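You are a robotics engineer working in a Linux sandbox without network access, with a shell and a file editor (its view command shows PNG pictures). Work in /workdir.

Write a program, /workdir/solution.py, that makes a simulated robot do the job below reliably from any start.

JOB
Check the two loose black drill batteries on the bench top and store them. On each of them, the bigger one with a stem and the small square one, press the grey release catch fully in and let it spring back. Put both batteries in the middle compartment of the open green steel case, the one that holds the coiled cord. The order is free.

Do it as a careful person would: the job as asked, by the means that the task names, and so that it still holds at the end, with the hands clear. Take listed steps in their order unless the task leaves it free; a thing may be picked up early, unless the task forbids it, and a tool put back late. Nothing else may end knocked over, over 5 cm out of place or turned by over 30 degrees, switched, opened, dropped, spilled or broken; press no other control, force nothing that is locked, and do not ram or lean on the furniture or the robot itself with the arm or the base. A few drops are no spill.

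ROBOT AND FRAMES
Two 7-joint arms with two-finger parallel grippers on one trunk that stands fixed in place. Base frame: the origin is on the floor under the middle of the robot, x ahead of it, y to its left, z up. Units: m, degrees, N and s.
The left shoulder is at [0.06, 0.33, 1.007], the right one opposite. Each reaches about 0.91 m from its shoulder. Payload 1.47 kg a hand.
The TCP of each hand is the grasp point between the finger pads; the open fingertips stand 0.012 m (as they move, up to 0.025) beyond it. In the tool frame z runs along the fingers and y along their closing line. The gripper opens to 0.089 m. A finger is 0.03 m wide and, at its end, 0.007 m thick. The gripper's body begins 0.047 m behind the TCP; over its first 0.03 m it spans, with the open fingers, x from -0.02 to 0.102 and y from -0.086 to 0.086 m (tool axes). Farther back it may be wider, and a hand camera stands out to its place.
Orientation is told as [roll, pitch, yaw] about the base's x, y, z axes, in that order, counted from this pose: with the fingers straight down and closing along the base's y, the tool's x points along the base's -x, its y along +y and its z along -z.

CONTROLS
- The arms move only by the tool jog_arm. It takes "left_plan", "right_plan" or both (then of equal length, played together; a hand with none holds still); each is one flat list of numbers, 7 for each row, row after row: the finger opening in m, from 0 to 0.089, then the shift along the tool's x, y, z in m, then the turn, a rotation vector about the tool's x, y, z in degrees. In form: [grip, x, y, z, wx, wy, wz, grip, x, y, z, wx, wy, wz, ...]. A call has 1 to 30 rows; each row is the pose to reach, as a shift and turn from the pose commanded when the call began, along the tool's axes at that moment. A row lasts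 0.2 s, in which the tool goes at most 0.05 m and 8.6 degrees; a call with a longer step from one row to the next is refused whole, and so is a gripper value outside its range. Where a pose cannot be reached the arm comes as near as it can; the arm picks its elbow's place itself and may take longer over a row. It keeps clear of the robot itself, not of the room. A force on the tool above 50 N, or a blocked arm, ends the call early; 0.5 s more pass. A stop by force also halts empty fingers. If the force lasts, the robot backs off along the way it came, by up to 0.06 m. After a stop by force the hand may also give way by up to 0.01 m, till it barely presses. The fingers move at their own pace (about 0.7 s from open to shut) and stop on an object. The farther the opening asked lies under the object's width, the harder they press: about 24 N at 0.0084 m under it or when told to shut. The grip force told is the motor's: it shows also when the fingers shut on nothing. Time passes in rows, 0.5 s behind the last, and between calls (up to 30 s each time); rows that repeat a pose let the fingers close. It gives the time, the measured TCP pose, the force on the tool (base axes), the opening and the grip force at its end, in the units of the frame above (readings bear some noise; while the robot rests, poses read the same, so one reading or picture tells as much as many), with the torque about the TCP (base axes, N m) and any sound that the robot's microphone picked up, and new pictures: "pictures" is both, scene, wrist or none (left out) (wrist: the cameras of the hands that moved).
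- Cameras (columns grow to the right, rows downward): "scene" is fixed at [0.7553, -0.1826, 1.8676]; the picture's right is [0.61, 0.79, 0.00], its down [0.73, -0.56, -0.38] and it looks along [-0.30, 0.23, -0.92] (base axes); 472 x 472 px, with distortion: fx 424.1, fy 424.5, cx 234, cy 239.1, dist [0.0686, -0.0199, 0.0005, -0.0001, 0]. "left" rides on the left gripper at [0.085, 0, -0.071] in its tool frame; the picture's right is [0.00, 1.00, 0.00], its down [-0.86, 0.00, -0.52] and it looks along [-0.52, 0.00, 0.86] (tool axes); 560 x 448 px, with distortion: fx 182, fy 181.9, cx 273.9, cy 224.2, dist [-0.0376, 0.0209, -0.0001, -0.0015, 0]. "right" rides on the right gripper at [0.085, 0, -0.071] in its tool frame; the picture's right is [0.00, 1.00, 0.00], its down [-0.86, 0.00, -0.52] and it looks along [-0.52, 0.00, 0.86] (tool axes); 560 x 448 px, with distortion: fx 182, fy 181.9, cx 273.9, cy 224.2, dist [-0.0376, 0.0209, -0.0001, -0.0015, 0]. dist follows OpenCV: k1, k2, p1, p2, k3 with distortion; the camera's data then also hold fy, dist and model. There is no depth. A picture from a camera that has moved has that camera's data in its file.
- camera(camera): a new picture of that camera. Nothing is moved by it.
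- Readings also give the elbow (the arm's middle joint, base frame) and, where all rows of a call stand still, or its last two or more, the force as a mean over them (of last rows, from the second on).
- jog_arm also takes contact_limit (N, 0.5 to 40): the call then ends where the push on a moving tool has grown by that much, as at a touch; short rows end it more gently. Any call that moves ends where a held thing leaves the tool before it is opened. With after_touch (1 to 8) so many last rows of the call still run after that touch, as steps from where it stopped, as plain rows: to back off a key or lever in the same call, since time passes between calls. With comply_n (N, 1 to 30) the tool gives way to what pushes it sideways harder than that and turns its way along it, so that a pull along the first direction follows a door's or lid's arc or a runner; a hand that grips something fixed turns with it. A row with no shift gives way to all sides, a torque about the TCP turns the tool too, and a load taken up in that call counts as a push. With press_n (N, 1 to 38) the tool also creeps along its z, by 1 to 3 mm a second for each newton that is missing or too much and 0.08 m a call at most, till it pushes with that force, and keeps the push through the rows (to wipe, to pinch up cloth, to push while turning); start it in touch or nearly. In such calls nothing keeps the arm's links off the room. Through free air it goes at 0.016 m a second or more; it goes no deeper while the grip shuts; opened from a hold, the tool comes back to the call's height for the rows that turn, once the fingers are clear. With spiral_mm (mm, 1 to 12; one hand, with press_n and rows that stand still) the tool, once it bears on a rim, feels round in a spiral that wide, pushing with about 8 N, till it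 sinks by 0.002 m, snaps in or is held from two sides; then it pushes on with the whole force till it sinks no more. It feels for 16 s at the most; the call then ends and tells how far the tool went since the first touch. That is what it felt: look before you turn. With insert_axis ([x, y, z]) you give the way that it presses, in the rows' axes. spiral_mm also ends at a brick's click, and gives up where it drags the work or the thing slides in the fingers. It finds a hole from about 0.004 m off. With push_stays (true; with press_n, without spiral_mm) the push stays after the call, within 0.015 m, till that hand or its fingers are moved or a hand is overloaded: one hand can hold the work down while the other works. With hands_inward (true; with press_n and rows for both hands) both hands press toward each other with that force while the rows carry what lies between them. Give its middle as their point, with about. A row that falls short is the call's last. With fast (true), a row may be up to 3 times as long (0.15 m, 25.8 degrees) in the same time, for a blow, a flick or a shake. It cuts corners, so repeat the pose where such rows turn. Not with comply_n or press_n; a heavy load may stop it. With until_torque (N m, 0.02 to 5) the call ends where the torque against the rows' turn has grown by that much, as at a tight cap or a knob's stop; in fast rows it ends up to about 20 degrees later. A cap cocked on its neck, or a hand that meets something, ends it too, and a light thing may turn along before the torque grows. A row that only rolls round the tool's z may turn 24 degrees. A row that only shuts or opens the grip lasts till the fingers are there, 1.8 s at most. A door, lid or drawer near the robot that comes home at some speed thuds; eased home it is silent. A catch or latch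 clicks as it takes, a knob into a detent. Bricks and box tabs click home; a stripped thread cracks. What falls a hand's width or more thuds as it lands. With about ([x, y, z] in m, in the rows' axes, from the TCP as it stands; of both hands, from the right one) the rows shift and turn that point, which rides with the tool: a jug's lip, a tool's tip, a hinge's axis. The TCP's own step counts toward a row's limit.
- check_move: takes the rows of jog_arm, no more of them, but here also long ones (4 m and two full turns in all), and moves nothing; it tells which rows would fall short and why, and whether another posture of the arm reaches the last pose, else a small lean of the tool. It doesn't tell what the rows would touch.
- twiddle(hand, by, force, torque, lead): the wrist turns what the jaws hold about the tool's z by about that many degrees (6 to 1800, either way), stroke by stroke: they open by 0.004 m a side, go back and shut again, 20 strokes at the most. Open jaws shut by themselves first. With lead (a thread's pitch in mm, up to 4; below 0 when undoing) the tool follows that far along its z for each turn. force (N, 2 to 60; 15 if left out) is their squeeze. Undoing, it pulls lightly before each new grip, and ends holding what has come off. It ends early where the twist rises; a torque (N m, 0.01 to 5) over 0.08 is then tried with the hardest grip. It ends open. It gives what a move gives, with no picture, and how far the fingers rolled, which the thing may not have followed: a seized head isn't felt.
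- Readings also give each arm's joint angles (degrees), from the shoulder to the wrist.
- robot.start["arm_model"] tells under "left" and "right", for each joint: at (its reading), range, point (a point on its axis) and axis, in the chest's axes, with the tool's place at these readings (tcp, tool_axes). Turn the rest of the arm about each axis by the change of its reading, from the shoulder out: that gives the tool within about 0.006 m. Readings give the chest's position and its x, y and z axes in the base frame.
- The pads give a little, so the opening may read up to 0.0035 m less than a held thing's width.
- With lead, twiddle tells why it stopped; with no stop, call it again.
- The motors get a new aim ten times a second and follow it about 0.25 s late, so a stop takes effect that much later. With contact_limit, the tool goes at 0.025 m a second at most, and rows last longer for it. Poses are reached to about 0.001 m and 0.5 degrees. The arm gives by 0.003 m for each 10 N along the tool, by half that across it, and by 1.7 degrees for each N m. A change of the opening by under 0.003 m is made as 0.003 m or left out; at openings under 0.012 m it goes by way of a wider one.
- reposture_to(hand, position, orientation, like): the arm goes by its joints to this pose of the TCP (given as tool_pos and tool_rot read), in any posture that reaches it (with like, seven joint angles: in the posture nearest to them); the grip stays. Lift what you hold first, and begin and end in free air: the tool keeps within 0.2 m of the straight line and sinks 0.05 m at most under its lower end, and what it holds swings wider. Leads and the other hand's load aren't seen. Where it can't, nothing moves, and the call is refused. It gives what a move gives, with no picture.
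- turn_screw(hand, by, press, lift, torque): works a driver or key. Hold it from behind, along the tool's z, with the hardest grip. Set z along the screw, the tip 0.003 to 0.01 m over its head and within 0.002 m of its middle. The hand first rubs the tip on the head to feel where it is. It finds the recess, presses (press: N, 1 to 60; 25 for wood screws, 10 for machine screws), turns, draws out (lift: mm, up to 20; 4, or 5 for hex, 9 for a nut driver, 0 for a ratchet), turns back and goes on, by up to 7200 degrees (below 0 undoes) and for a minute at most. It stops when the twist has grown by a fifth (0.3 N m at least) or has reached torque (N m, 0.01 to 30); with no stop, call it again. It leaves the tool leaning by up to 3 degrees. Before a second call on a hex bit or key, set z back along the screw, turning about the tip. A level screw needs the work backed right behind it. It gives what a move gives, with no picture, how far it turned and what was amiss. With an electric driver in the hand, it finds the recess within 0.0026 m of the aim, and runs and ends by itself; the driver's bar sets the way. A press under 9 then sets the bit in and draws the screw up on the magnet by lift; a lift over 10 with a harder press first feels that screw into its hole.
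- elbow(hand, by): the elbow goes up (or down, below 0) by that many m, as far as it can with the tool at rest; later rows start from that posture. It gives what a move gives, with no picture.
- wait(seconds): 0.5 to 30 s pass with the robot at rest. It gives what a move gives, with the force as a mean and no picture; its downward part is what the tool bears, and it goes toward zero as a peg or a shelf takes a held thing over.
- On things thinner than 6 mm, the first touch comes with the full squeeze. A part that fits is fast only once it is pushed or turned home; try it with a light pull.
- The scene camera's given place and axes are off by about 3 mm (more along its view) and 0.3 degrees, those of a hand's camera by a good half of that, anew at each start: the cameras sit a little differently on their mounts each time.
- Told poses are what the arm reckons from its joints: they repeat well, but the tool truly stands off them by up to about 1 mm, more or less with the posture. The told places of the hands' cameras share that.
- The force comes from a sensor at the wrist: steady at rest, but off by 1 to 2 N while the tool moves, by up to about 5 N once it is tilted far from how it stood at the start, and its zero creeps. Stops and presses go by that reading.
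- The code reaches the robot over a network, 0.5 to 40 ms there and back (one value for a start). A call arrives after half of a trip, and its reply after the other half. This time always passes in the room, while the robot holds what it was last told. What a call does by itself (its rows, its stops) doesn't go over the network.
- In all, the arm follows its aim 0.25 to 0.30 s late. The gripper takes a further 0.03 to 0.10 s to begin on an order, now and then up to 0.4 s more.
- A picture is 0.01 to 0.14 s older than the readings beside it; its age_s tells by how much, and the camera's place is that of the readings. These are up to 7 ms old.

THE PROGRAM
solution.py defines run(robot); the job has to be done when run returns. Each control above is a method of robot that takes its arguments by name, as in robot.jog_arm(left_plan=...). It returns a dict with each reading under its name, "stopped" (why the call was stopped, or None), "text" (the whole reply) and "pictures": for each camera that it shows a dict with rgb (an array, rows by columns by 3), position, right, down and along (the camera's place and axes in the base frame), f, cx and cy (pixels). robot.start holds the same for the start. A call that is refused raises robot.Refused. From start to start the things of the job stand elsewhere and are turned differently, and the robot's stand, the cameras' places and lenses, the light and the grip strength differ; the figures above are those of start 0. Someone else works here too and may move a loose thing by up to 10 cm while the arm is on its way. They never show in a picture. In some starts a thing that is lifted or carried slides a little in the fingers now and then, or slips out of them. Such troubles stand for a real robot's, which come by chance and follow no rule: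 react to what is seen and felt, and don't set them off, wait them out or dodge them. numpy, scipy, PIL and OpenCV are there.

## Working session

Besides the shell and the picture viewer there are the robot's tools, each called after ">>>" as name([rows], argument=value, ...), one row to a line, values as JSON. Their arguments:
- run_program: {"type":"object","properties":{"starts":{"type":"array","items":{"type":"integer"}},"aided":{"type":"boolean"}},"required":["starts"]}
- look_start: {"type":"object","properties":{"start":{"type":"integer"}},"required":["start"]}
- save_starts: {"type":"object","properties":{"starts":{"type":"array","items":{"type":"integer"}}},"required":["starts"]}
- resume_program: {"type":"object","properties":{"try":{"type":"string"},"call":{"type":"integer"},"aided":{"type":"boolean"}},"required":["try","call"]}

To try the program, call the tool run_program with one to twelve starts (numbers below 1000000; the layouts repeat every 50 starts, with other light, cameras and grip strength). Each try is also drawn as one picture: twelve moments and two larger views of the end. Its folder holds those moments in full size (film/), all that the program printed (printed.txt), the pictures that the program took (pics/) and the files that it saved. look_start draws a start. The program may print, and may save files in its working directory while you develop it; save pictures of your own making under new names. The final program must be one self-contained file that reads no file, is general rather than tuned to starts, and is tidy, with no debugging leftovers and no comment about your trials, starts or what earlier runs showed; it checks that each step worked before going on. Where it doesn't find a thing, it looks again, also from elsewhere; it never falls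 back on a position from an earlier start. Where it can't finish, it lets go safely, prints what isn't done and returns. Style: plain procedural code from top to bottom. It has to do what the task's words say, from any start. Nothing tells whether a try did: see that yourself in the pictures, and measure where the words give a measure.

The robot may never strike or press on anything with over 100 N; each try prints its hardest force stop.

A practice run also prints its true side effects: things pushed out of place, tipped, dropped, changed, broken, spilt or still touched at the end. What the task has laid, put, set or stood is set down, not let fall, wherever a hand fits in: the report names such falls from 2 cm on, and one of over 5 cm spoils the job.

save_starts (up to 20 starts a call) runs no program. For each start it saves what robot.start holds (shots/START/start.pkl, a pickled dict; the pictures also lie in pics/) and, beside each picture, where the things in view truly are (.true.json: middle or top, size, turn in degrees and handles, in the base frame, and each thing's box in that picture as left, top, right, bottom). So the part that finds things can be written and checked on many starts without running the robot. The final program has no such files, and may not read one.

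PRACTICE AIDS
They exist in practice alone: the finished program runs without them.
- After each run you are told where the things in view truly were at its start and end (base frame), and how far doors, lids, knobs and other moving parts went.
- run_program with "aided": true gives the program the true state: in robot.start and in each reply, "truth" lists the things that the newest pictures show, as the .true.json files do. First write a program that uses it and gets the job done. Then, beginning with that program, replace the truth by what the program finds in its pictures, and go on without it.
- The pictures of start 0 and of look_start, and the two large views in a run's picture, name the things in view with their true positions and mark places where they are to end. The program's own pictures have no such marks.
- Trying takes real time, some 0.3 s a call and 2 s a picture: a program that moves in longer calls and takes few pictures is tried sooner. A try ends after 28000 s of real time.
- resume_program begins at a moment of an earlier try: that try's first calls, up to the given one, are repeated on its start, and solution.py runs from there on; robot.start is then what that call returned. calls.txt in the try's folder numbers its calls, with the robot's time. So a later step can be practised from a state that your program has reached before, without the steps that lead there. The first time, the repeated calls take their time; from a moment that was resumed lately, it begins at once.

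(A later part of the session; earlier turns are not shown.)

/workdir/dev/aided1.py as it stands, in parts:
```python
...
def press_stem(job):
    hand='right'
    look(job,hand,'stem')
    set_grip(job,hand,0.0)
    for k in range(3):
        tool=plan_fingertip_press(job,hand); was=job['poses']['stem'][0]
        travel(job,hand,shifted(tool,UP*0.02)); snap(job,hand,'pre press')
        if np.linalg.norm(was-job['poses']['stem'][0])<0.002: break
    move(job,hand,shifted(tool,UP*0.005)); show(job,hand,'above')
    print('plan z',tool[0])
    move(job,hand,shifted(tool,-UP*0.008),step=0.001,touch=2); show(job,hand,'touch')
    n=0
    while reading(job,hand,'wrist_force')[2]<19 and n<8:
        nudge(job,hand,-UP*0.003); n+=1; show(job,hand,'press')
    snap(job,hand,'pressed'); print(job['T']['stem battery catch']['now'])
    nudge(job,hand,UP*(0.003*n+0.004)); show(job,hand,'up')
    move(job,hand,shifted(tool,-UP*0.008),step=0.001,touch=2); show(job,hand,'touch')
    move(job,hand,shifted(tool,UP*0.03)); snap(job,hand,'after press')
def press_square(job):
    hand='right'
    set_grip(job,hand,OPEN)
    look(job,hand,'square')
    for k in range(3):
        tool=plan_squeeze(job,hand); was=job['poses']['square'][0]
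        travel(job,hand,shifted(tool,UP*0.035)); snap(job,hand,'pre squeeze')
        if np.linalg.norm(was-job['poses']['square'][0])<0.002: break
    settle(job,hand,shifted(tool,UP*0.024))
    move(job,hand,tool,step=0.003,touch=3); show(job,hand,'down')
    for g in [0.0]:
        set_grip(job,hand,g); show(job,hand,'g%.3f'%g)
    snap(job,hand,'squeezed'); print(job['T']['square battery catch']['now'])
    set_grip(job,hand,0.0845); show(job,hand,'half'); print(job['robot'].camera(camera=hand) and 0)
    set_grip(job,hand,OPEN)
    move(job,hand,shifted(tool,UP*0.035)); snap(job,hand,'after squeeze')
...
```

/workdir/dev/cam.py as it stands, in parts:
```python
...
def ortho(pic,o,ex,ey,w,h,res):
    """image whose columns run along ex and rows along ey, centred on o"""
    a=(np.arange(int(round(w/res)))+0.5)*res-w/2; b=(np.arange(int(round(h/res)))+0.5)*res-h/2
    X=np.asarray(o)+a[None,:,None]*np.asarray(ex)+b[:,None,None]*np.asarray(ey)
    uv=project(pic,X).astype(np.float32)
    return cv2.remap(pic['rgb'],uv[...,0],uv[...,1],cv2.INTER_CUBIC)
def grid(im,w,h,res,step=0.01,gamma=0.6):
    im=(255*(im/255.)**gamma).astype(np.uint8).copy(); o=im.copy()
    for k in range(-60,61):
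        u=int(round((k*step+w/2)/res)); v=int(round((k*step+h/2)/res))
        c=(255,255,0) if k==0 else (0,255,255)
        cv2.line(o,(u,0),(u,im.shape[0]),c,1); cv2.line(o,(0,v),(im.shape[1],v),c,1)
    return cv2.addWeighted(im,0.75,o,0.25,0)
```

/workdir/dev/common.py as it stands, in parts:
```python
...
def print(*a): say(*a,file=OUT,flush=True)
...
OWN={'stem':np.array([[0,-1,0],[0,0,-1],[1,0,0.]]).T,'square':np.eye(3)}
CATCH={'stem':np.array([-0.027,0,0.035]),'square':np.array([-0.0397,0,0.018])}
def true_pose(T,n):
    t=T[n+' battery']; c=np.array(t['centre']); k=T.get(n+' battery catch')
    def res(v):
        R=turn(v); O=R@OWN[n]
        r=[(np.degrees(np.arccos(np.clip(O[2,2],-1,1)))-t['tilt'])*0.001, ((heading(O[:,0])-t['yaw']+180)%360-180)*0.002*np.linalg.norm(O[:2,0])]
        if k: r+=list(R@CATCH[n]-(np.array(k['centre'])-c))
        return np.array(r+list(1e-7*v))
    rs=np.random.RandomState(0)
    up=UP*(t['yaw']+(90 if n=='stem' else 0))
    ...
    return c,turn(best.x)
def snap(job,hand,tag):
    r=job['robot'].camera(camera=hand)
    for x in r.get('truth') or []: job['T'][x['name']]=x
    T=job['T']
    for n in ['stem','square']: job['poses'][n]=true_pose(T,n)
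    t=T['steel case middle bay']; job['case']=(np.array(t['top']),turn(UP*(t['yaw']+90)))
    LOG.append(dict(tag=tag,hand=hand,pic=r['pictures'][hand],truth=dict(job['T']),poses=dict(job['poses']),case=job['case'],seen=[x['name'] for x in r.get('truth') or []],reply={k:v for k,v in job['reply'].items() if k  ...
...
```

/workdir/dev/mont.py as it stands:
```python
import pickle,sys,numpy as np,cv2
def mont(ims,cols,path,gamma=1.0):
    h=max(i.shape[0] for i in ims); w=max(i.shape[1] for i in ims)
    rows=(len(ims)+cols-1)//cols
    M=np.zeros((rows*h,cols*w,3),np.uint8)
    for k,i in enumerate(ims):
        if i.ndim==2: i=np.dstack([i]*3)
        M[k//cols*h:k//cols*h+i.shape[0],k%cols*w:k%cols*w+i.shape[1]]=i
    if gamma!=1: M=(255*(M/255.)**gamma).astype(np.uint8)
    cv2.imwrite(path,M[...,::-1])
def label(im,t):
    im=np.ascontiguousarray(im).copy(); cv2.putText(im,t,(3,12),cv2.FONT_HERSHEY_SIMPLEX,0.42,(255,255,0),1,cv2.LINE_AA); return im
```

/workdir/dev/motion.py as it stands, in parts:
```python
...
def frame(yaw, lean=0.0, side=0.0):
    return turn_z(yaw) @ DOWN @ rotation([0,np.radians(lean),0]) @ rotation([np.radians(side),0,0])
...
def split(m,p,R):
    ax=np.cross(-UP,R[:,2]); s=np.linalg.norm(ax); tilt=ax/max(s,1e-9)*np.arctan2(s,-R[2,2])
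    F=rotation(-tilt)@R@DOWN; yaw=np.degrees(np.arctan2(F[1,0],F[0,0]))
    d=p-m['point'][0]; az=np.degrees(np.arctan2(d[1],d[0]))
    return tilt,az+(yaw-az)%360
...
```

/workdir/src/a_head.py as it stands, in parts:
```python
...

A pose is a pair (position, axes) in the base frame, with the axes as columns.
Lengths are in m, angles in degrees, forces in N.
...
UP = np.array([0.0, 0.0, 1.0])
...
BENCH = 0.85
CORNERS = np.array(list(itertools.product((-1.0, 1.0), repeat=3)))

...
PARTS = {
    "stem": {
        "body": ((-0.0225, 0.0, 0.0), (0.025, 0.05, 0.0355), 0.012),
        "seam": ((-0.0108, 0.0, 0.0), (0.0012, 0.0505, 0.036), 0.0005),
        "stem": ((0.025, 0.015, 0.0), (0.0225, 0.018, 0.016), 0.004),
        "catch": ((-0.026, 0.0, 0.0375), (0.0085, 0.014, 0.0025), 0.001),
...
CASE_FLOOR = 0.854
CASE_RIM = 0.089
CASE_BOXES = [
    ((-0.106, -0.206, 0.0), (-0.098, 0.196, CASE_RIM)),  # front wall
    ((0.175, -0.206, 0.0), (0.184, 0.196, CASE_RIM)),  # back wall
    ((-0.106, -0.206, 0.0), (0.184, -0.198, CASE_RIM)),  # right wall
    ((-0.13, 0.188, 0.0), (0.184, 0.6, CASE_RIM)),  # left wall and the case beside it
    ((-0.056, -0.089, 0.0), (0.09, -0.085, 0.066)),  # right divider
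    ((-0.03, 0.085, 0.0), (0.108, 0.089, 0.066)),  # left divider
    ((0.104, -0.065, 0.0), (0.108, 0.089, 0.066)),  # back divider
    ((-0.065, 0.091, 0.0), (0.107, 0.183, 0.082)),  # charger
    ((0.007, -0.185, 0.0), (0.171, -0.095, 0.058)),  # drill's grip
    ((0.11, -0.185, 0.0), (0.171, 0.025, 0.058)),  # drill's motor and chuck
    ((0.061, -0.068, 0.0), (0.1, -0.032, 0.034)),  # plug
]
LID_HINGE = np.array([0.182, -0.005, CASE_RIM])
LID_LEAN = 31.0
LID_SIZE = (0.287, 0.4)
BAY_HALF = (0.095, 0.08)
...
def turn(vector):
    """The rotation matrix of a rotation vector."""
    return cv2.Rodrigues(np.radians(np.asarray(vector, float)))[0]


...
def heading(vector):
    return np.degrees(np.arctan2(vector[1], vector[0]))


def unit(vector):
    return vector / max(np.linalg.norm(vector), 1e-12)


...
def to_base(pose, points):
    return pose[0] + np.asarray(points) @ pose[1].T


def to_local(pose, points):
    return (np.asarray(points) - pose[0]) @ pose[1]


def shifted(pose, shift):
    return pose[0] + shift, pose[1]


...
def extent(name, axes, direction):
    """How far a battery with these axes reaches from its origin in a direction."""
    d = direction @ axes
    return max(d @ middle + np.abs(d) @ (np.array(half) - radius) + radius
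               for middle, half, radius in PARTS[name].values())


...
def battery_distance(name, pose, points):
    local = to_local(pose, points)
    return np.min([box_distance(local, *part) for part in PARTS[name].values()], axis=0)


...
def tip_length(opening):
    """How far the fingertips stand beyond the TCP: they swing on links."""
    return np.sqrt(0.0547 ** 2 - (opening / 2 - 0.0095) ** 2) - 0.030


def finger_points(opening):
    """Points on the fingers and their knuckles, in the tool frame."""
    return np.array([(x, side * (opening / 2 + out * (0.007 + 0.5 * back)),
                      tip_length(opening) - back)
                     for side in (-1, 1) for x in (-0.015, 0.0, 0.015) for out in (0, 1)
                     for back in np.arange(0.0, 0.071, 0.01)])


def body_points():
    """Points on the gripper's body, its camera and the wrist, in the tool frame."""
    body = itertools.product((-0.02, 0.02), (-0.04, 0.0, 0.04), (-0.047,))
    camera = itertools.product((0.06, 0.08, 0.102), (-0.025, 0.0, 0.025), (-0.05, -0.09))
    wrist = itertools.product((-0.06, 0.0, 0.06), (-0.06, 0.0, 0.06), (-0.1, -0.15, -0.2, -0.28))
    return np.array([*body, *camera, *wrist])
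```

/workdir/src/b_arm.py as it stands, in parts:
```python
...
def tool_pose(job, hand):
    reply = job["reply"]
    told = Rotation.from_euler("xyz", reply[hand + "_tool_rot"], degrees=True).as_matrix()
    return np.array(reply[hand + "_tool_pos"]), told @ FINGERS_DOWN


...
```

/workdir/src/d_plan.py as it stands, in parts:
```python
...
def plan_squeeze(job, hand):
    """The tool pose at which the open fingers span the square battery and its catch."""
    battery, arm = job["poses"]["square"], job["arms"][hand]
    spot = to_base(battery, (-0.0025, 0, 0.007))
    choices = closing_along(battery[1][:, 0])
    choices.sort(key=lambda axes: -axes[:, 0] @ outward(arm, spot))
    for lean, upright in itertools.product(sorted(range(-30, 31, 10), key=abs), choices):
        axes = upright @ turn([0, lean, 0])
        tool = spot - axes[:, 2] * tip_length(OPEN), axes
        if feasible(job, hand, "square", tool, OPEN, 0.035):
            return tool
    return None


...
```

View /workdir/pics/a.png

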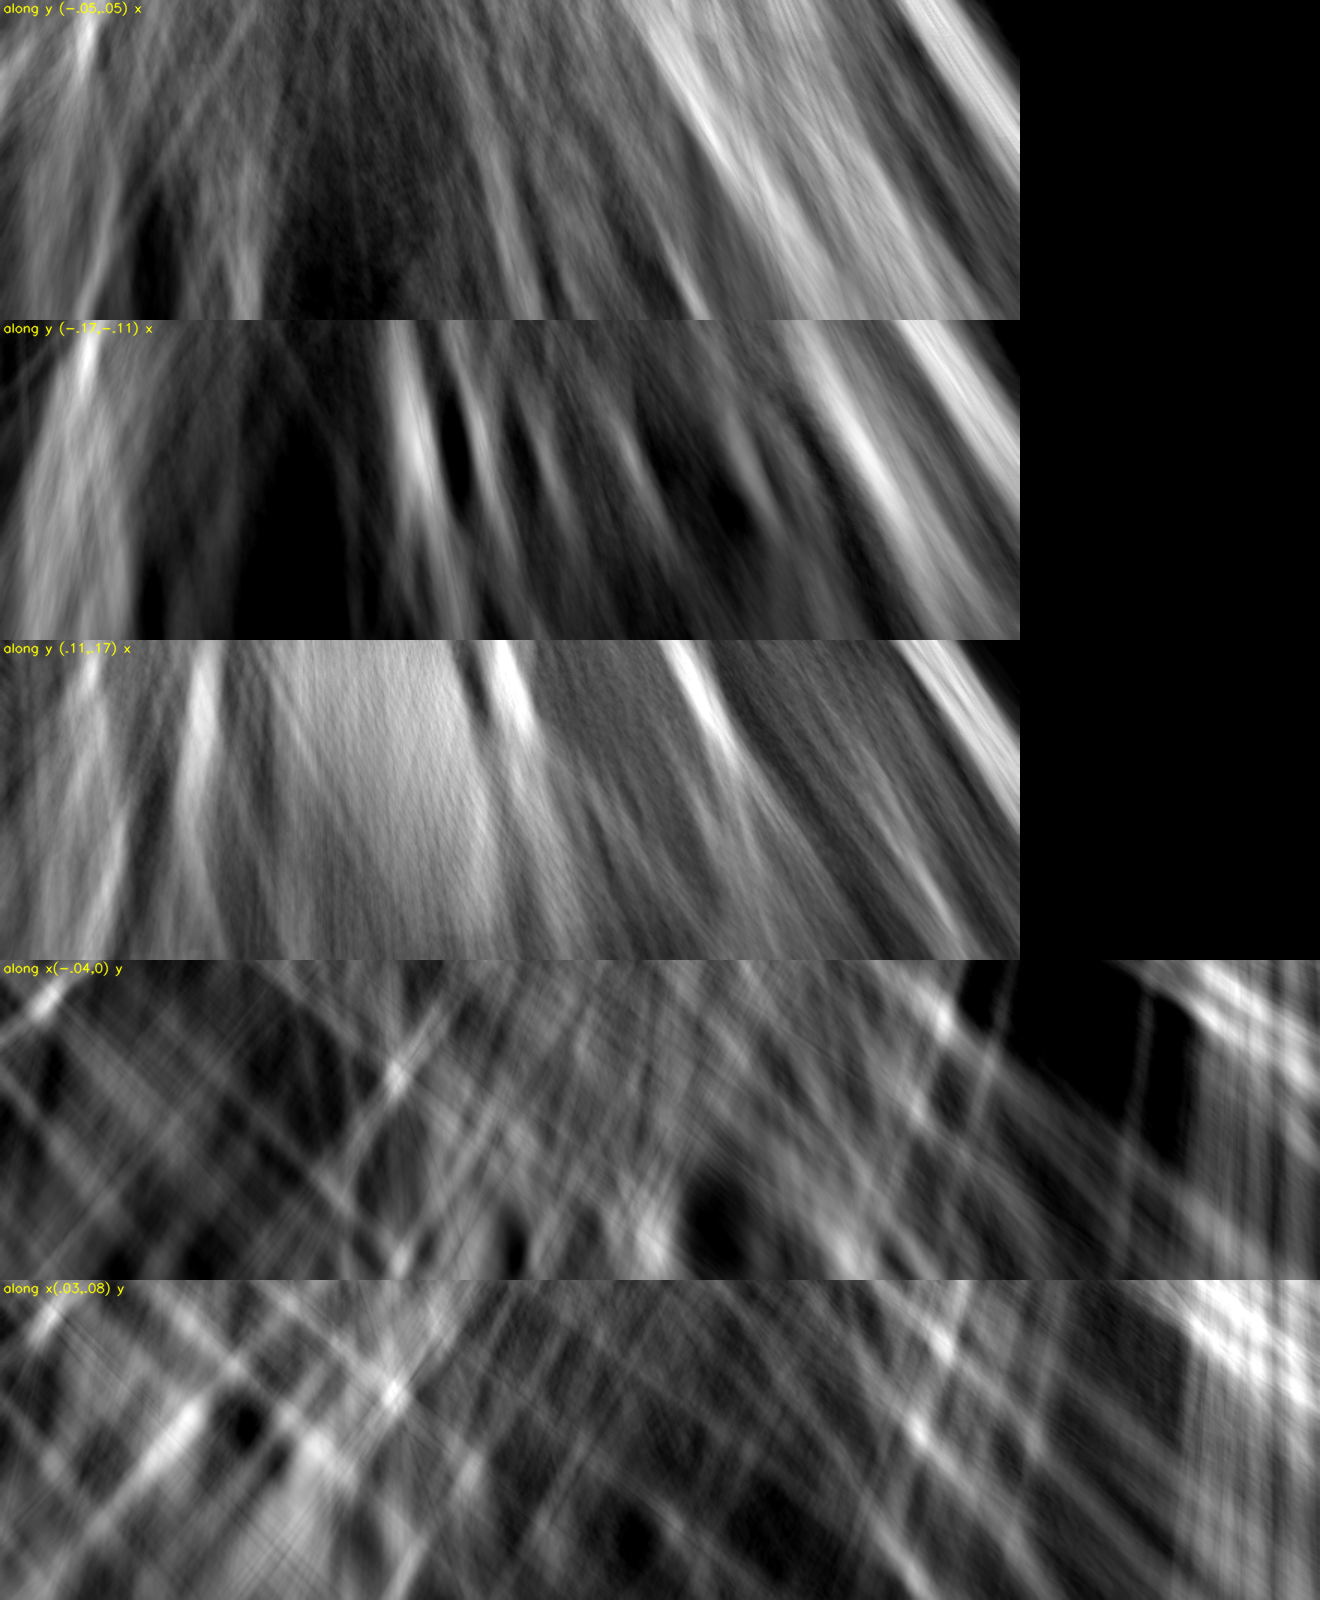

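```bash
cd /workdir && cat > dev/ov2.py <<'EOF'
import sys; sys.path.insert(0,'dev'); sys.path.insert(0,'.')
from mont import *
from cam import *
exec(open('src/a_head.py').read()); exec(open('src/b_arm.py').read())
L=pickle.load(open('runs/008_start12/log.pkl','rb'))
ims=[]
for tag,hand,x in [('ref 0','left',0.011),('gripped stem','right',0.011)]:
    e=[e for e in L if e['tag']==tag][0]; pic=e['pic']; tool=tool_pose(e,hand); print(e['reply'][hand+'_width'])
    im=ortho(pic,to_base(tool,(x,0,-0.02)),tool[1][:,1],-tool[1][:,2],0.2,0.12,0.00025)
    ims.append(grid(im,0.2,0.12,0.00025,gamma=0.45))
mont(ims,2,'pics/a.png')
EOF
python3 dev/ov2.py
```

```text
0.0888
0.0501
```

View /workdir/pics/a.png

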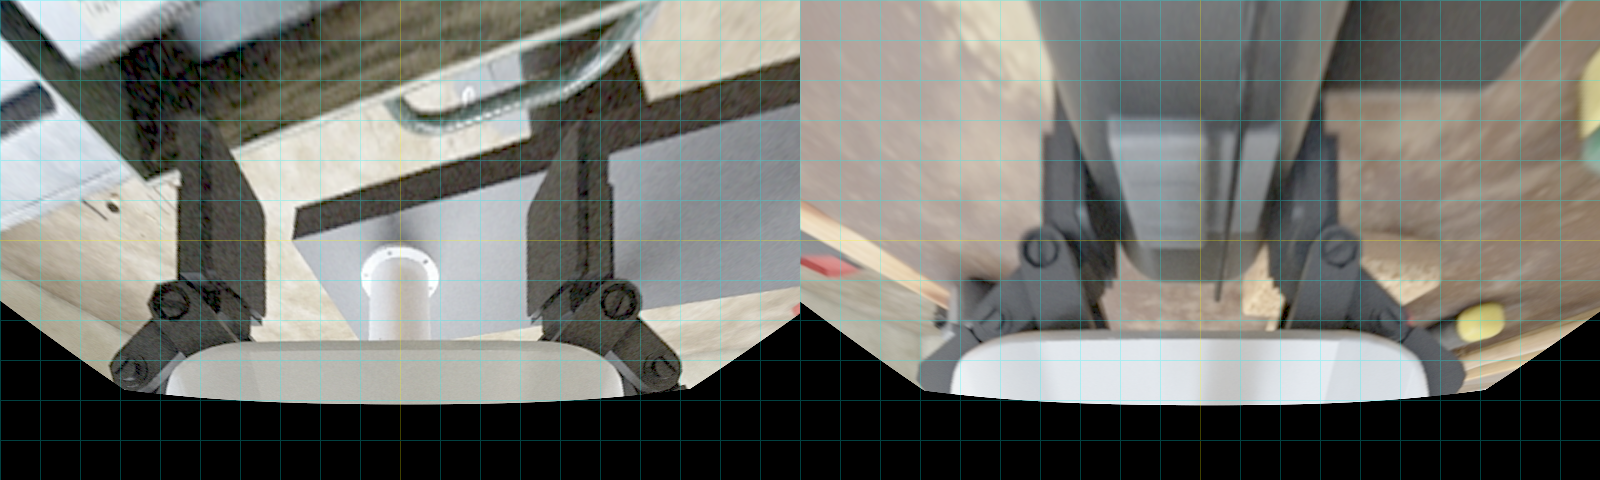

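```bash
cd /workdir && python3 - <<'EOF'
import re
s=open('src/a_head.py').read()
a=s.index('CASE_BOXES = ['); b=s.index('LID_HINGE')
s=s[:a]+'''CASE_BOXES = [
    ((-0.103, -0.205, 0.0), (-0.098, 0.195, CASE_RIM)),  # front wall
    ((0.177, -0.205, 0.0), (0.182, 0.195, CASE_RIM)),  # back wall
    ((-0.103, -0.205, 0.0), (0.182, -0.2, CASE_RIM)),  # right wall
    ((-0.103, 0.19, 0.0), (0.182, 0.6, CASE_RIM)),  # left wall and the case beside it
    ((-0.056, -0.09, 0.0), (0.09, -0.086, 0.064)),  # right divider
    ((-0.03, 0.086, 0.0), (0.106, 0.09, 0.05)),  # left divider
    ((0.101, -0.065, 0.0), (0.106, 0.09, 0.06)),  # back divider
    ((-0.064, 0.094, 0.0), (0.104, 0.185, 0.082)),  # charger
    ((0.008, -0.182, 0.0), (0.031, -0.098, 0.057)),  # drill's foot
    ((0.03, -0.168, 0.0), (0.11, -0.114, 0.053)),  # drill's grip
    ((0.085, -0.115, 0.0), (0.11, -0.093, 0.04)),  # drill's trigger
    ((0.11, -0.19, 0.0), (0.172, 0.025, 0.057)),  # drill's motor and chuck
    ((0.056, -0.068, 0.0), (0.095, -0.032, 0.034)),  # plug
]
'''+s[b:]
a=s.index('def finger_points'); b=s.index('def body_points')
s=s[:a]+'''def finger_points(opening):
    """Points in the fingers and their knuckles, in the tool frame."""
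    return np.array([(x, side * (opening / 2 + out), tip_length(opening) - back)
                     for back, thickness in FINGER_PROFILE
                     for out in np.linspace(0, thickness, 2 + int(thickness / 0.008))
                     for x in np.linspace(-0.014, 0.014, 5) for side in (-1, 1)])


'''+s[b:]
s=s.replace('''CORNERS = np''','''# A finger's thickness at several distances from its tip.
FINGER_PROFILE = ((0.0, 0.007), (0.012, 0.009), (0.025, 0.0105), (0.038, 0.011),
                  (0.047, 0.019), (0.06, 0.03), (0.072, 0.042))
CORNERS = np''')
open('src/a_head.py','w').write(s)
EOF
cat > src/c_vision.py <<'EOF'
# ---------------------------------------------------------------- pictures

PIXEL = 0.001


def project(picture, points):
    """The columns and rows at which points show in a picture."""
    axes = np.array([picture["right"], picture["down"], picture["along"]])
    rays = (points - np.array(picture["position"])) @ axes.T
    x, y = (rays[..., i] / np.maximum(rays[..., 2], 0.001) for i in (0, 1))
    k1, k2, p1, p2, k3 = picture.get("dist", np.zeros(5))
    square = np.minimum(x * x + y * y, 5.0)
    radial = 1 + square * (k1 + square * (k2 + square * k3))
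    across = x * radial + 2 * p1 * x * y + p2 * (square + 2 * x * x)
    down = y * radial + 2 * p2 * x * y + p1 * (square + 2 * y * y)
    return np.stack([picture["cx"] + picture["f"] * across,
                     picture["cy"] + picture.get("fy", picture["f"]) * down], -1)


def blur(image, width):
    return cv2.GaussianBlur(np.float32(image), (0, 0), width)


def free_of_hand(picture, tool, opening):
    """The part of a hand camera's picture that the gripper leaves free."""
    free = np.ones(picture["rgb"].shape[:2], np.uint8)
    fingers = finger_points(opening)
    body = CORNERS * (0.02, 0.075, 0.01) + (0.012, 0, -0.06)
    for part in (fingers[fingers[:, 1] > 0], fingers[fingers[:, 1] < 0], body):
        cv2.fillConvexPoly(free, cv2.convexHull(np.int32(project(picture, to_base(tool, part)))), 0)
    free[int(project(picture, to_base(tool, (0.02, 0, -0.044)))[1]):] = 0
    return cv2.erode(free, np.ones((5, 5), np.uint8))


def top_view(picture, frame, half, pixel=PIXEL):
    """A picture redrawn on a level square about a frame's origin, in log colours.

    Its columns run along the frame's x and its rows along y.
    """
    steps = np.arange(-round(half / pixel), round(half / pixel) + 1) * pixel
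    points = to_base(frame, np.stack(np.broadcast_arrays(steps, steps[:, None], 0.0), -1))
    source = np.float32(project(picture, points))
    colour = np.log(np.float32(picture["rgb"]) + 6)
    return {"frame": frame, "pixel": pixel, "points": points, "eye": np.array(picture["position"]),
            "colour": cv2.remap(colour, source, None, cv2.INTER_CUBIC, borderMode=cv2.BORDER_REPLICATE),
            "seen": cv2.remap(picture["free"], source, None, cv2.INTER_NEAREST) > 0}


def gradients(view, width):
    colour = blur(view["colour"], width)
    return np.gradient(colour, axis=1), np.gradient(colour, axis=0)


def edge_map(view, width):
    """Edges as (cos, sin) of twice their normal's angle, times a strength of up to about 1."""
    across, down = gradients(view, 0.9)
    xx, yy, xy = (across * across).sum(-1), (down * down).sum(-1), (across * down).sum(-1)
    scale = view["seen"] / (blur(xx + yy, 2.5) + 0.003)
    return blur(np.dstack([(xx - yy) * scale, 2 * xy * scale]), width)


def in_view(view, points):
    """The columns and rows at which points show in a top view."""
    eye, local = to_local(view["frame"], view["eye"]), to_local(view["frame"], points)
    scale = eye[2] / np.maximum(eye[2] - local[..., 2:], 0.01)
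    spots = (eye[:2] + (local[..., :2] - eye[:2]) * scale) / view["pixel"]
    return np.float32(spots + len(view["seen"]) // 2)


def read(image, spots):
    return cv2.remap(image, spots, None, cv2.INTER_LINEAR)


def ray_entry(start, way, middle, half):
    """The share of the way at which rays enter a box; 2 for those that miss it."""
    enter, leave = 0.0, 1.0
    for i in range(3):
        step = 1 / (way[..., i] + 1e-9)
        centre, reach = (middle[i] - start[..., i]) * step, half[i] * np.abs(step)
        enter, leave = np.maximum(enter, centre - reach), np.minimum(leave, centre + reach)
    return np.where(enter < leave, enter, 2.0)


# ---------------------------------------------------------------- fitting a battery

def solid_parts(name):
    return [PARTS[name][part] for part in ("body", "stem") if part in PARTS[name]]


def spread_along(half, spacing):
    count = max(2, round(2 * half / spacing))
    return (np.arange(count) * 2 + 1 - count) * half / count, 2 * half / count


def surface_samples(name, spacing=0.016):
    """Points on a battery's surface, each with its normal times the area that it stands for."""
    points, areas = [], []
    for (middle, half, radius), axis, side in itertools.product(solid_parts(name), range(3), (-1, 1)):
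        firsts, first_step = spread_along(half[axis - 2], spacing)
        seconds, second_step = spread_along(half[axis - 1], spacing)
        inner = np.array(half) - radius
        for first, second in itertools.product(firsts, seconds):
            point = np.roll([side * half[axis], first, second], axis)
            core = np.clip(point, -inner, inner)
            points.append(middle + core + radius * unit(point - core))
            areas.append(np.roll([side * first_step * second_step, 0, 0], axis))
    return np.float32(points), np.float32(areas)


def edge_samples(name, spacing=0.014):
    """Points in a battery's edges, each with its stretch of edge and the edge's outward radii."""
    points, stretches, radii = [], [], []
    for (middle, half, radius), axis in itertools.product(PARTS[name].values(), range(3)):
        inner = np.array(half) - radius
        places, step = spread_along(inner[axis], spacing)
        for place, sides in itertools.product(places, itertools.product((-1, 1), repeat=2)):
            outward_sides = np.roll([0, *sides], axis)
            point = middle + outward_sides * inner + np.eye(3)[axis] * place
            on_surface = point + radius * unit(outward_sides)
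            if step > 0.003 and battery_distance(name, (0, np.eye(3)), on_surface) > -0.001:
                points.append(point)
                stretches.append(np.eye(3)[axis] * step)
                radii.append(outward_sides * radius)
    return np.float32(points), np.float32(stretches), np.float32(radii)


def sighted(name, view, positions, axes, points, eyes):
    """Where points of a battery show for many poses, and how large; 0 where they are hidden."""
    sight = eyes - points
    placed = positions[:, None] + points @ axes.transpose(0, 2, 1)
    spots = in_view(view, placed)
    visible = placed[..., 2] > read(view["cover"], spots)
    for middle, half, radius in solid_parts(name):
        visible &= ray_entry(points, sight, middle, np.subtract(half, 0.45 * radius)) > 1
    drop = np.maximum(view["eye"][2] - placed[..., 2], 0.01)
    return spots, visible * (view["eye"][2] - view["frame"][0][2]) / drop, drop


def match(name, views, positions, axes, sharp):
    """How well many poses of a battery explain the views: by its area and by its edges."""
    surface, areas = SAMPLES[name]["surface"]
    cores, stretches, radii = SAMPLES[name]["edges"]
    area_score = edge_score = 0.0
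    for view in views:
        eyes = np.float32((view["eye"] - positions)[:, None] @ axes)
        spots, scale, drop = sighted(name, view, positions, axes, surface, eyes)
        shown = np.maximum(((eyes - surface) * areas).sum(-1), 0) / drop * scale ** 2
        area_score += (shown * read(view["battery"], spots)).sum(-1) / len(views)

        facing = ((eyes - cores) * radii > 0).sum(-1)
        planes = np.cross(stretches, eyes - cores)
        rims = cores + radii * np.abs(planes) / np.linalg.norm(planes, axis=-1, keepdims=True)
        spots, scale, drop = sighted(name, view, positions, axes, rims, eyes)
        x, y = np.moveaxis(planes @ (axes.transpose(0, 2, 1) @ view["frame"][1])[..., :2], -1, 0)
        edges = read(view["edges"][sharp], spots)
        along = (edges[..., 0] * (x * x - y * y) + edges[..., 1] * 2 * x * y) / (np.hypot(x, y) + 1e-9)
        edge_score += (along * scale / drop * np.float32([0, 1, 0.4])[facing]).sum(-1) / len(views)
    return area_score, edge_score


SAMPLES = {name: {"surface": surface_samples(name), "edges": edge_samples(name)} for name in PARTS}
EOF
cat > dev/lib.py <<'EOF'
import sys,glob,time; sys.path.insert(0,'dev'); sys.path.insert(0,'.')
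from mont import *
for f in ['a_head','b_arm','c_vision']: exec(open(f'src/{f}.py').read())
OWN={'stem':np.array([[0,-1,0],[0,0,-1],[1,0,0.]]).T,'square':np.eye(3)}
def load(f):
    L=pickle.load(open(f,'rb'))
    for e in L:
        e['run']=f.split('/')[1]
        p=e['pic']; h=e['hand']
        p['free']=np.ones(p['rgb'].shape[:2],np.uint8) if h=='scene' else free_of_hand(p,tool_pose(e,h),e['reply'][h+'_width'])
        if 'poses' not in e:
            T=e['truth']; e['poses']={n:(np.array(T[n+' battery']['centre']),turn(UP*(T[n+' battery']['yaw']+(90 if n=='stem' else 0)))) for n in PARTS}
            t=T['steel case middle bay']; e['case']=(np.array(t['top']),turn(UP*(t['yaw']+90)))
    return L
def rgb_of(view,gamma=0.6):
    im=np.clip(np.exp(view['colour'])-6,0,255); im=(255*(im/255.)**gamma).astype(np.uint8); im[~view['seen']]//=3
    return im
def hulls(name,view,pose,parts=None,S=1):
    out=[]
    sph=np.array([unit(np.array(v,float)) for v in itertools.product((-1,-.5,0,.5,1),repeat=3) if max(map(abs,v))==1])
    for k,(m,h,r) in PARTS[name].items():
        if parts and k not in parts: continue
        P=(m+CORNERS*(np.array(h)-r))[:,None]+r*sph
        out.append(cv2.convexHull(np.int32((in_view(view,to_base(pose,P.reshape(-1,3)))*S+(S-1)/2)*8)))
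    return out
def mask(name,view,pose,parts=None):
    m=np.zeros(view['seen'].shape,np.uint8)
    for h in hulls(name,view,pose,parts): cv2.fillConvexPoly(m,h,1,cv2.LINE_8,3)
    return m>0
def draw(im,name,view,pose,c=(255,255,0),S=1):
    cv2.polylines(im,hulls(name,view,pose,None,S),True,c,1,cv2.LINE_AA,3); return im
EOF
cat > dev/ov3.py <<'EOF'
exec(open('dev/lib.py').read())
ims=[]
for f,tags in [('008_start14',['look stem','pre grasp stem','pre grasp square','fallen stem 2']),('008_start19',['pre grasp stem','fallen stem 2','look square']),('008_start12',['fallen stem 0'])]:
    L=load(f'runs/{f}/log.pkl')
    for t in tags:
        e=[e for e in L if e['tag']==t][0]; n='stem' if 'stem' in t else 'square'; p=e['poses'][n]
        v=top_view(e['pic'],(p[0],np.eye(3)),0.08,0.0004); ims.append(label(draw(rgb_of(v),n,v,p),t))
mont(ims,4,'pics/a.png')
print({n:(len(SAMPLES[n]['surface'][0]),len(SAMPLES[n]['edges'][0])) for n in PARTS})
EOF
python3 dev/ov3.py
```

```text
{'stem': (140, 132), 'square': (94, 51)}
```

View /workdir/pics/a.png

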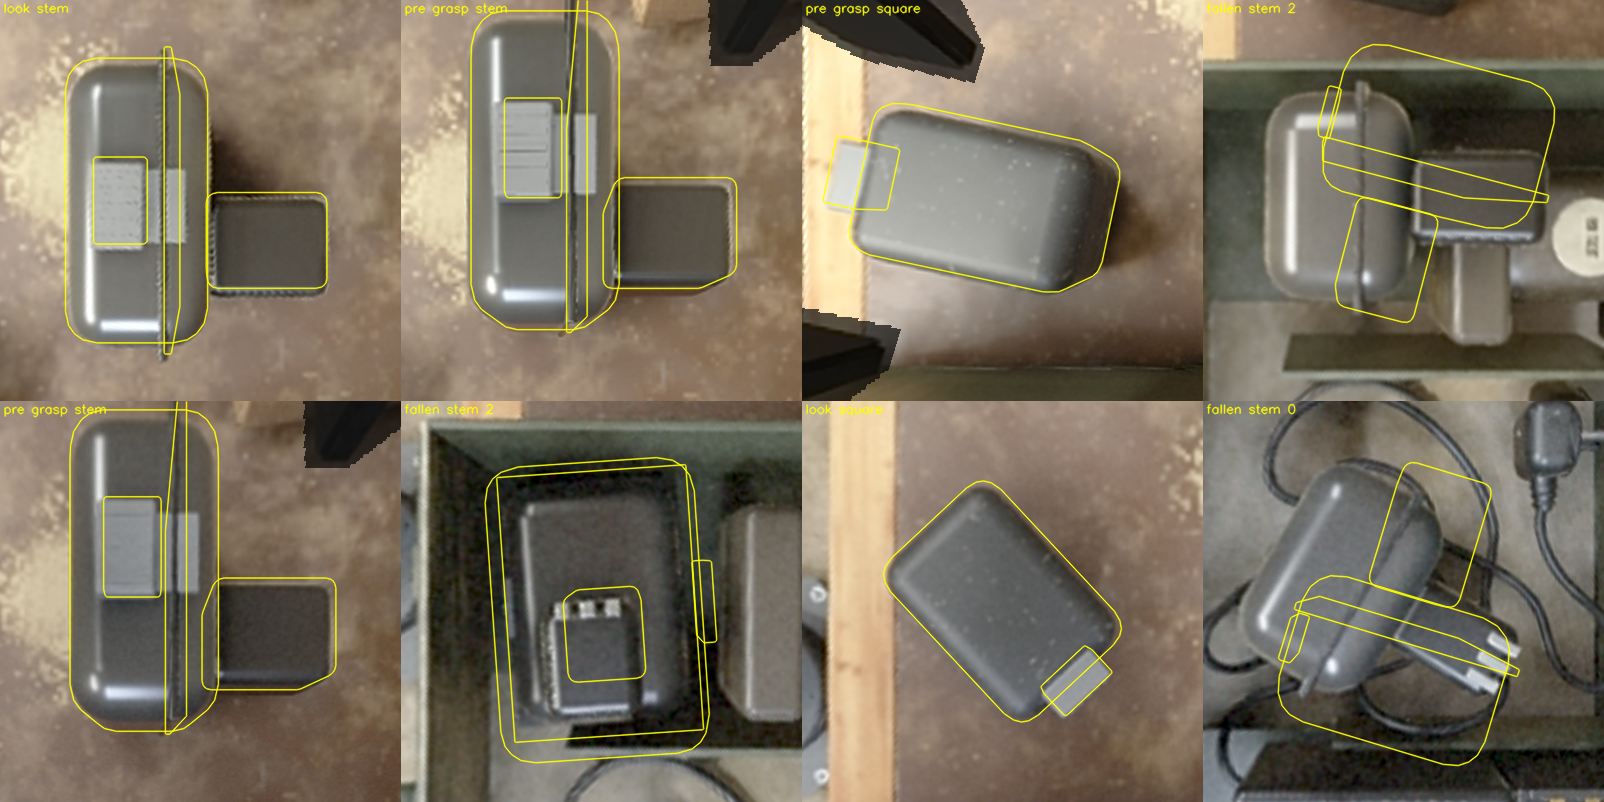

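```bash
cd /workdir && python3 - <<'EOF'
s=open('dev/common.py').read()
a=s.index("OWN={"); b=s.index("def snap")
new='''CATCH={'stem':np.array([-0.027,0,0.035]),'square':np.array([-0.0397,0,0.018])}
def true_pose(T,n,fresh=True):
    t=T[n+' battery']; c=np.array(t['centre']); k=T.get(n+' battery catch')
    up=turn(UP*(t['yaw']+(90 if n=='stem' else 0)))
    if not k or not fresh: return c,up
    if np.linalg.norm(up@CATCH[n]-(np.array(k['centre'])-c))<0.0025: return c,up
    R=Rotation.align_vectors([np.array(k['axis']),unit(np.array(k['centre'])-c)],[np.array(HINGE[n]),unit(CATCH[n])],weights=[1,0.5])[0].as_matrix()
    return c,R
'''
import pickle,numpy as np
L=pickle.load(open('runs/008_start14/log.pkl','rb'))
T=L[0]['truth']; print(T['stem battery catch'],T['square battery catch'],T['square battery'])
open('dev/tp.py','w').write(new)
EOF
cat > dev/stat1.py <<'EOF'
exec(open('dev/lib.py').read())
F={'fg':[],'bg':[]}
for f in sorted(glob.glob('runs/00[78]_*/log.pkl')):
    for e in load(f):
        if not e['tag'].startswith(('look','pre ')): continue
        n='stem' if ('stem' in e['tag'] or 'press' in e['tag']) else 'square'; p=e['poses'][n]
        if abs(p[0][2]-0.85-extent(n,p[1],-UP))>0.003 or p[1][2,2]<0.99: continue
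        v=top_view(e['pic'],(p[0],np.eye(3)),0.1); m=np.uint8(mask(n,v,p,['body','stem'])); C=blur(v['colour'],1)
        X=np.dstack([C[...,0]-C[...,1],C[...,1]-C[...,2],C.mean(2)])
        med=np.median(X[v['seen']],0); X=X-med
        F['fg'].append(X[(cv2.erode(m,np.ones((5,5)))>0)&v['seen']][::7]); F['bg'].append(X[(cv2.dilate(m,np.ones((9,9)))==0)&v['seen']][::30])
ims=[]
for i,j,r in [(0,2,[(-.7,.4),(-2,1.5)]),(0,1,[(-.7,.4),(-.6,.6)]),(1,2,[(-.6,.6),(-2,1.5)])]:
    H=[np.histogram2d(*np.vstack(F[k])[:,[j,i]].T,bins=110,range=r[::-1])[0] for k in('fg','bg')]
    im=np.dstack([np.log1p(H[0])/np.log1p(H[0].max()),np.log1p(H[1])/np.log1p(H[1].max()),0*H[0]])[::-1]
    ims.append(label(cv2.resize(np.uint8(im*255),None,fx=4,fy=4,interpolation=0),f'x={i} y={j} {r}'))
mont(ims,3,'pics/a.png')
print(np.percentile([np.median(x,0) for x in F['fg']],[0,10,50,90,100],axis=0).round(2))
EOF
python3 dev/stat1.py
```

```text
{'name': 'stem battery catch', 'centre': [0.58, -0.16, 0.921], 'moves': 'turns', 'axis': [0.0, -1.0, 0.0], 'pivot': [0.604, -0.16, 0.921], 'now': -0.0, 'shut_open': [0.0, 7.0]} {'name': 'square battery catch', 'centre': [0.419, -0.081, 0.891], 'moves': 'turns', 'axis': [-0.21, 0.98, 0.0], 'pivot': [0.419, -0.081, 0.86], 'now': -0.0, 'shut_open': [0.0, 7.0]} {'name': 'square battery', 'centre': [0.457, -0.073, 0.873], 'size': [0.08, 0.056, 0.046], 'yaw': 12.0, 'tilt': 0, 'foot_top_z': [0.85, 0.896]}
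[[-0.25 -0.3  -0.61]
 [-0.22 -0.22 -0.48]
 [-0.18 -0.16 -0.26]
 [-0.16 -0.12 -0.07]
 [-0.13 -0.09  0.36]]
```

View /workdir/pics/a.png

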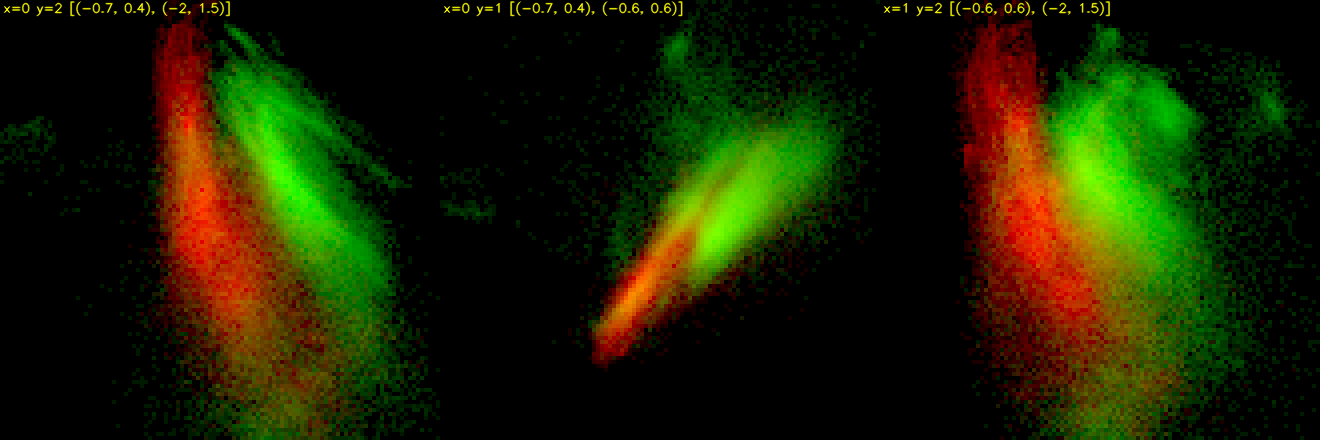

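```bash
cd /workdir && python3 - <<'EOF'
s=open('dev/common.py').read()
a=s.index("OWN={"); b=s.index("def snap")
new="HINGE={'stem':(0,-1.,0),'square':(0,1.,0)}\n"+open('dev/tp.py').read()
open('dev/tp.py','w').write(new)
s=s[:a]+new+s[b:]
open('dev/common.py','w').write(s)
s=open('dev/lib.py').read()
a=s.index("        if 'poses' not in e:"); b=s.index("    return L")
s=s[:a]+'''        T=e['truth']; e['poses']={n:true_pose(T,n) for n in PARTS}
        e['sure']={n:n+' battery catch' in e['seen'] and n+' battery' in e['seen'] for n in PARTS}
        t=T['steel case middle bay']; e['case']=(np.array(t['top']),turn(UP*(t['yaw']+90)))
'''+s[b:]
s=s.replace("OWN={'stem':np.array([[0,-1,0],[0,0,-1],[1,0,0.]]).T,'square':np.eye(3)}","exec(open('dev/tp.py').read())")
open('dev/lib.py','w').write(s)

s=open('src/c_vision.py').read()
s=s.replace('''# ---------------------------------------------------------------- fitting a battery
''','''def edge_fit(view, edges, spots, planes):
    """The edge strength at spots, times the length, along lines given by their planes of sight."""
    x, y = np.moveaxis(planes @ view["frame"][1][:, :2], -1, 0)
    found = read(edges, spots)
    return (found[..., 0] * (x * x - y * y) + found[..., 1] * 2 * x * y) / (np.hypot(x, y) + 1e-9)


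def rated(score, positions, axes):
    """A score for many poses, worked out a few hundred at a time."""
    return np.concatenate([score(np.float32(positions[i:i + 400]), np.float32(axes[i:i + 400]))
                           for i in range(0, len(positions), 400)])


def best_of(score, positions, axes, count):
    best = np.argsort(-rated(score, positions, axes))[:count]
    return positions[best], axes[best]


def improved(score, positions, axes, spread, rounds):
    """Poses, each led uphill in score by rounds of trials that gather about their best.

    The spread gives the first trials' reach, along and about the base's axes.
    """
    free = np.diag(spread)[np.nonzero(spread)]
    count, random = 12 * len(free), np.random.default_rng(0)
    means = np.zeros((len(positions), 1, len(free)))
    scatter = np.tile(np.eye(len(free)), (len(positions), 1, 1))

    def posed(trials):
        changes = trials @ free
        turns = Rotation.from_rotvec(changes[..., 3:].reshape(-1, 3), degrees=True).as_matrix()
        return ((positions[:, None] + changes[..., :3]).reshape(-1, 3),
                turns @ axes.repeat(trials.shape[1], 0))

    for _ in range(rounds):
        steps = random.normal(size=(count, len(free))) @ np.linalg.cholesky(scatter).swapaxes(1, 2)
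        order = np.argsort(-rated(score, *posed(means + steps)).reshape(-1, count))
        good = np.take_along_axis(steps, order[:, :count // 5, None], 1)
        means += good.mean(1, keepdims=True)
        scatter = 0.35 * scatter + 0.65 * good.swapaxes(1, 2) @ good / good.shape[1]
    return posed(means)


def turned_copies(positions, axes, yaws):
    """Every pairing of the positions with the axes turned by the yaws."""
    turns = np.array([turn(UP * yaw) @ axes for yaw in yaws])
    return np.repeat(positions, len(turns), 0), np.tile(turns, (len(positions), 1, 1))


# ---------------------------------------------------------------- finding the case

def case_samples():
    """Points on the edges that mark the case, each with its stretch of edge."""
    rim = [(-0.1005, -0.2025, CASE_RIM), (0.18, -0.2025, CASE_RIM), (0.18, 0.192, CASE_RIM),
           (-0.1005, 0.192, CASE_RIM)]
    lines = [*zip(rim, rim[1:] + rim[:1]),
             ((-0.056, -0.0885, 0.064), (0.09, -0.0885, 0.064)),
             ((-0.056, -0.086, 0.0), (0.09, -0.086, 0.0)),
             ((0.104, -0.065, 0.06), (0.104, 0.09, 0.06)),
             ((0.101, -0.065, 0.0), (0.101, 0.08, 0.0))]
    points, stretches = [], []
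    for start, end in np.array(lines):
        count = round(np.linalg.norm(end - start) / 0.025)
        points += [start + (end - start) * (i + 0.5) / count for i in range(count)]
        stretches += [(end - start) / count] * count
    return np.float32(points), np.float32(stretches)


def case_score(views, width):
    """A function that tells how well poses of the case fit the views' edges, from 0 to about 1."""
    points, stretches = case_samples()
    maps = [edge_map(view, width) for view in views]

    def score(positions, axes):
        placed = positions[:, None] + points @ axes.swapaxes(1, 2)
        total = 0.0
        for view, edges in zip(views, maps):
            planes = np.cross(stretches @ axes.swapaxes(1, 2), np.float32(view["eye"]) - placed)
            fits = edge_fit(view, edges, in_view(view, placed), planes)
            total += (fits / np.linalg.norm(planes[..., :2], axis=-1)).mean(-1)
        return total / len(views)
    return score


def search_case(pictures):
    """The likeliest pose of the case on the whole bench, and how well it fits."""
    frame = np.array([0.6, 0.1, CASE_FLOOR + CASE_RIM]), np.eye(3)
    views = [top_view(picture, frame, 0.66, 0.003) for picture in pictures]
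    spots = np.mgrid[0.35:0.8:0.012, -0.3:0.55:0.012, CASE_FLOOR:1].reshape(3, -1).T
    rough = case_score(views, 2.0)
    poses = best_of(rough, *turned_copies(spots, np.eye(3), range(-30, 31, 5)), 40)
    poses = improved(rough, *poses, (0.006, 0.006, 0, 0, 0, 2.5), 4)
    fine = case_score(views, 0.6)
    positions, axes = best_of(fine, *improved(fine, *poses, (0.003, 0.003, 0, 0, 0, 1), 5), 1)
    return (positions[0], axes[0]), rated(fine, positions, axes)[0]


def refine_case(pictures, case):
    """The pose of the case near a guess, from close pictures, and how well it fits."""
    frame = to_base(case, (0.04, 0, CASE_RIM)), np.eye(3)
    views = [top_view(picture, frame, 0.27, 0.0015) for picture in pictures]
    spots = case[0] + np.mgrid[-0.03:0.031:0.005, -0.03:0.031:0.005, 0:1].reshape(3, -1).T
    poses = best_of(case_score(views, 2.0), *turned_copies(spots, case[1], range(-6, 7, 2)), 12)
    fine = case_score(views, 0.8)
    positions, axes = best_of(fine, *improved(fine, *poses, (0.003, 0.003, 0, 0, 0, 1), 7), 1)
    return (positions[0], axes[0]), rated(fine, positions, axes)[0]


# ---------------------------------------------------------------- fitting a battery
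''')
open('src/c_vision.py','w').write(s)
EOF
cat > dev/tcase.py <<'EOF'
exec(open('dev/lib.py').read())
for f in sorted(glob.glob('runs/008_*/log.pkl')):
    L=load(f); out=[f[5:-8]]
    err=lambda c,e:f"({(c[0][0]-e['case'][0][0])*1000:.1f},{(c[0][1]-e['case'][0][1])*1000:.1f},{heading(c[1][:,0])-heading(e['case'][1][:,0]):.1f})"
    for sel in [[e for e in L if e['tag']=='survey'],[e for e in L if e['tag']=='survey' and e['hand']=='left'],[e for e in L if e['tag']=='ref']]:
        t=time.time(); c,s=search_case([e['pic'] for e in sel]); out+=[err(c,sel[0]),f'{s:.2f}',f'{time.time()-t:.1f}s|']
    for sel in [[e for e in L if e['tag']=='ref 0'],[e for e in L if e['tag'].startswith('ref ')]]:
        t=time.time(); c,s=refine_case([e['pic'] for e in sel],shifted(sel[0]['case'],[0.012,-0.017,0])); out+=[err(c,sel[0]),f'{s:.2f}',f'{time.time()-t:.1f}s|']
    print(*out)
EOF
python3 dev/tcase.py
```

```text
008_start10 (-0.5,0.5,-0.0) 1.11 0.8s| (-1.4,0.6,-0.3) 1.35 0.4s| (-2.2,2.5,-0.6) 1.44 0.4s| (-0.8,0.9,-0.2) 1.01 0.1s| (-0.3,0.9,-0.1) 0.97 0.2s|
008_start11 (-1.5,0.9,0.2) 0.89 0.7s| (2.6,2.7,-0.1) 1.08 0.4s| (2.5,1.0,-0.0) 1.53 0.4s| (1.9,2.6,-0.3) 0.87 0.1s| (-0.5,-0.6,0.6) 0.61 0.2s|
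008_start12 (-2.1,1.4,-0.1) 1.02 0.7s| (-2.6,4.4,-0.1) 1.31 0.4s| (0.9,-3.1,-0.9) 1.00 0.4s| (-2.9,2.5,0.1) 1.00 0.1s| (-1.8,2.7,-0.1) 0.84 0.2s|
008_start14 (1.3,1.1,-0.2) 1.05 0.7s| (1.9,1.4,-0.1) 1.27 0.4s| (1.9,2.2,-0.8) 1.38 0.4s| (1.0,-0.6,0.0) 1.01 0.1s| (1.0,-1.4,-0.0) 0.85 0.2s|
008_start16 (-1.0,-1.2,-0.5) 0.99 0.7s| (-0.1,0.4,0.0) 1.48 0.4s| (2.9,-6.3,-0.7) 0.98 0.4s| (-1.4,2.3,0.3) 1.03 0.1s| (-1.4,2.2,0.3) 0.94 0.2s|
008_start17 (-0.9,-0.0,-0.4) 1.08 0.7s| (-0.4,-0.4,-0.2) 1.23 0.4s| (5.2,-0.5,-0.1) 1.49 0.4s| (0.6,-1.0,-0.1) 0.96 0.1s| (-0.2,-3.0,-0.1) 0.82 0.2s|
008_start18 (1.0,-1.0,-0.0) 1.03 0.8s| (1.0,0.2,-0.1) 1.36 0.4s| (2.3,2.8,-0.2) 1.29 0.4s| (-0.1,0.9,0.3) 0.90 0.1s| (1.0,1.2,0.0) 0.86 0.2s|
008_start19 (-2.7,-2.5,0.0) 1.10 0.6s| (-1.7,-1.2,0.2) 1.37 0.3s| (-1.7,-3.2,-0.3) 1.27 0.3s| (-3.1,-0.7,0.3) 1.04 0.0s| (-3.6,-0.5,0.2) 0.95 0.2s|
008_start20 (-1.1,-3.0,-0.2) 0.93 0.6s| (-1.0,0.8,0.2) 1.23 0.3s| (-2.3,-0.9,0.4) 1.30 0.3s| (0.3,0.6,0.1) 0.97 0.1s| (-0.5,-1.6,-0.0) 0.75 0.2s|
008_start6 (0.7,0.5,-0.2) 1.03 0.6s| (0.4,0.0,-0.3) 1.58 0.3s| (-0.8,0.2,0.1) 1.49 0.3s| (-1.2,-2.2,-0.2) 0.85 0.0s| (0.2,-1.1,-0.3) 0.71 0.2s|
008_start7 (3.5,-5.1,-0.5) 0.91 0.6s| (4.2,-1.3,0.0) 1.31 0.3s| (2.2,2.7,-0.3) 1.26 0.3s| (2.1,-1.6,0.4) 0.95 0.0s| (1.8,-1.8,0.2) 0.86 0.2s|
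008_start9 (-0.2,1.5,-0.2) 0.81 0.6s| (0.2,3.1,-0.3) 1.18 0.3s| (-11.0,7.2,-0.5) 1.41 0.3s| (0.0,3.5,0.1) 0.98 0.1s| (-0.4,2.2,-0.0) 0.83 0.2s|
```

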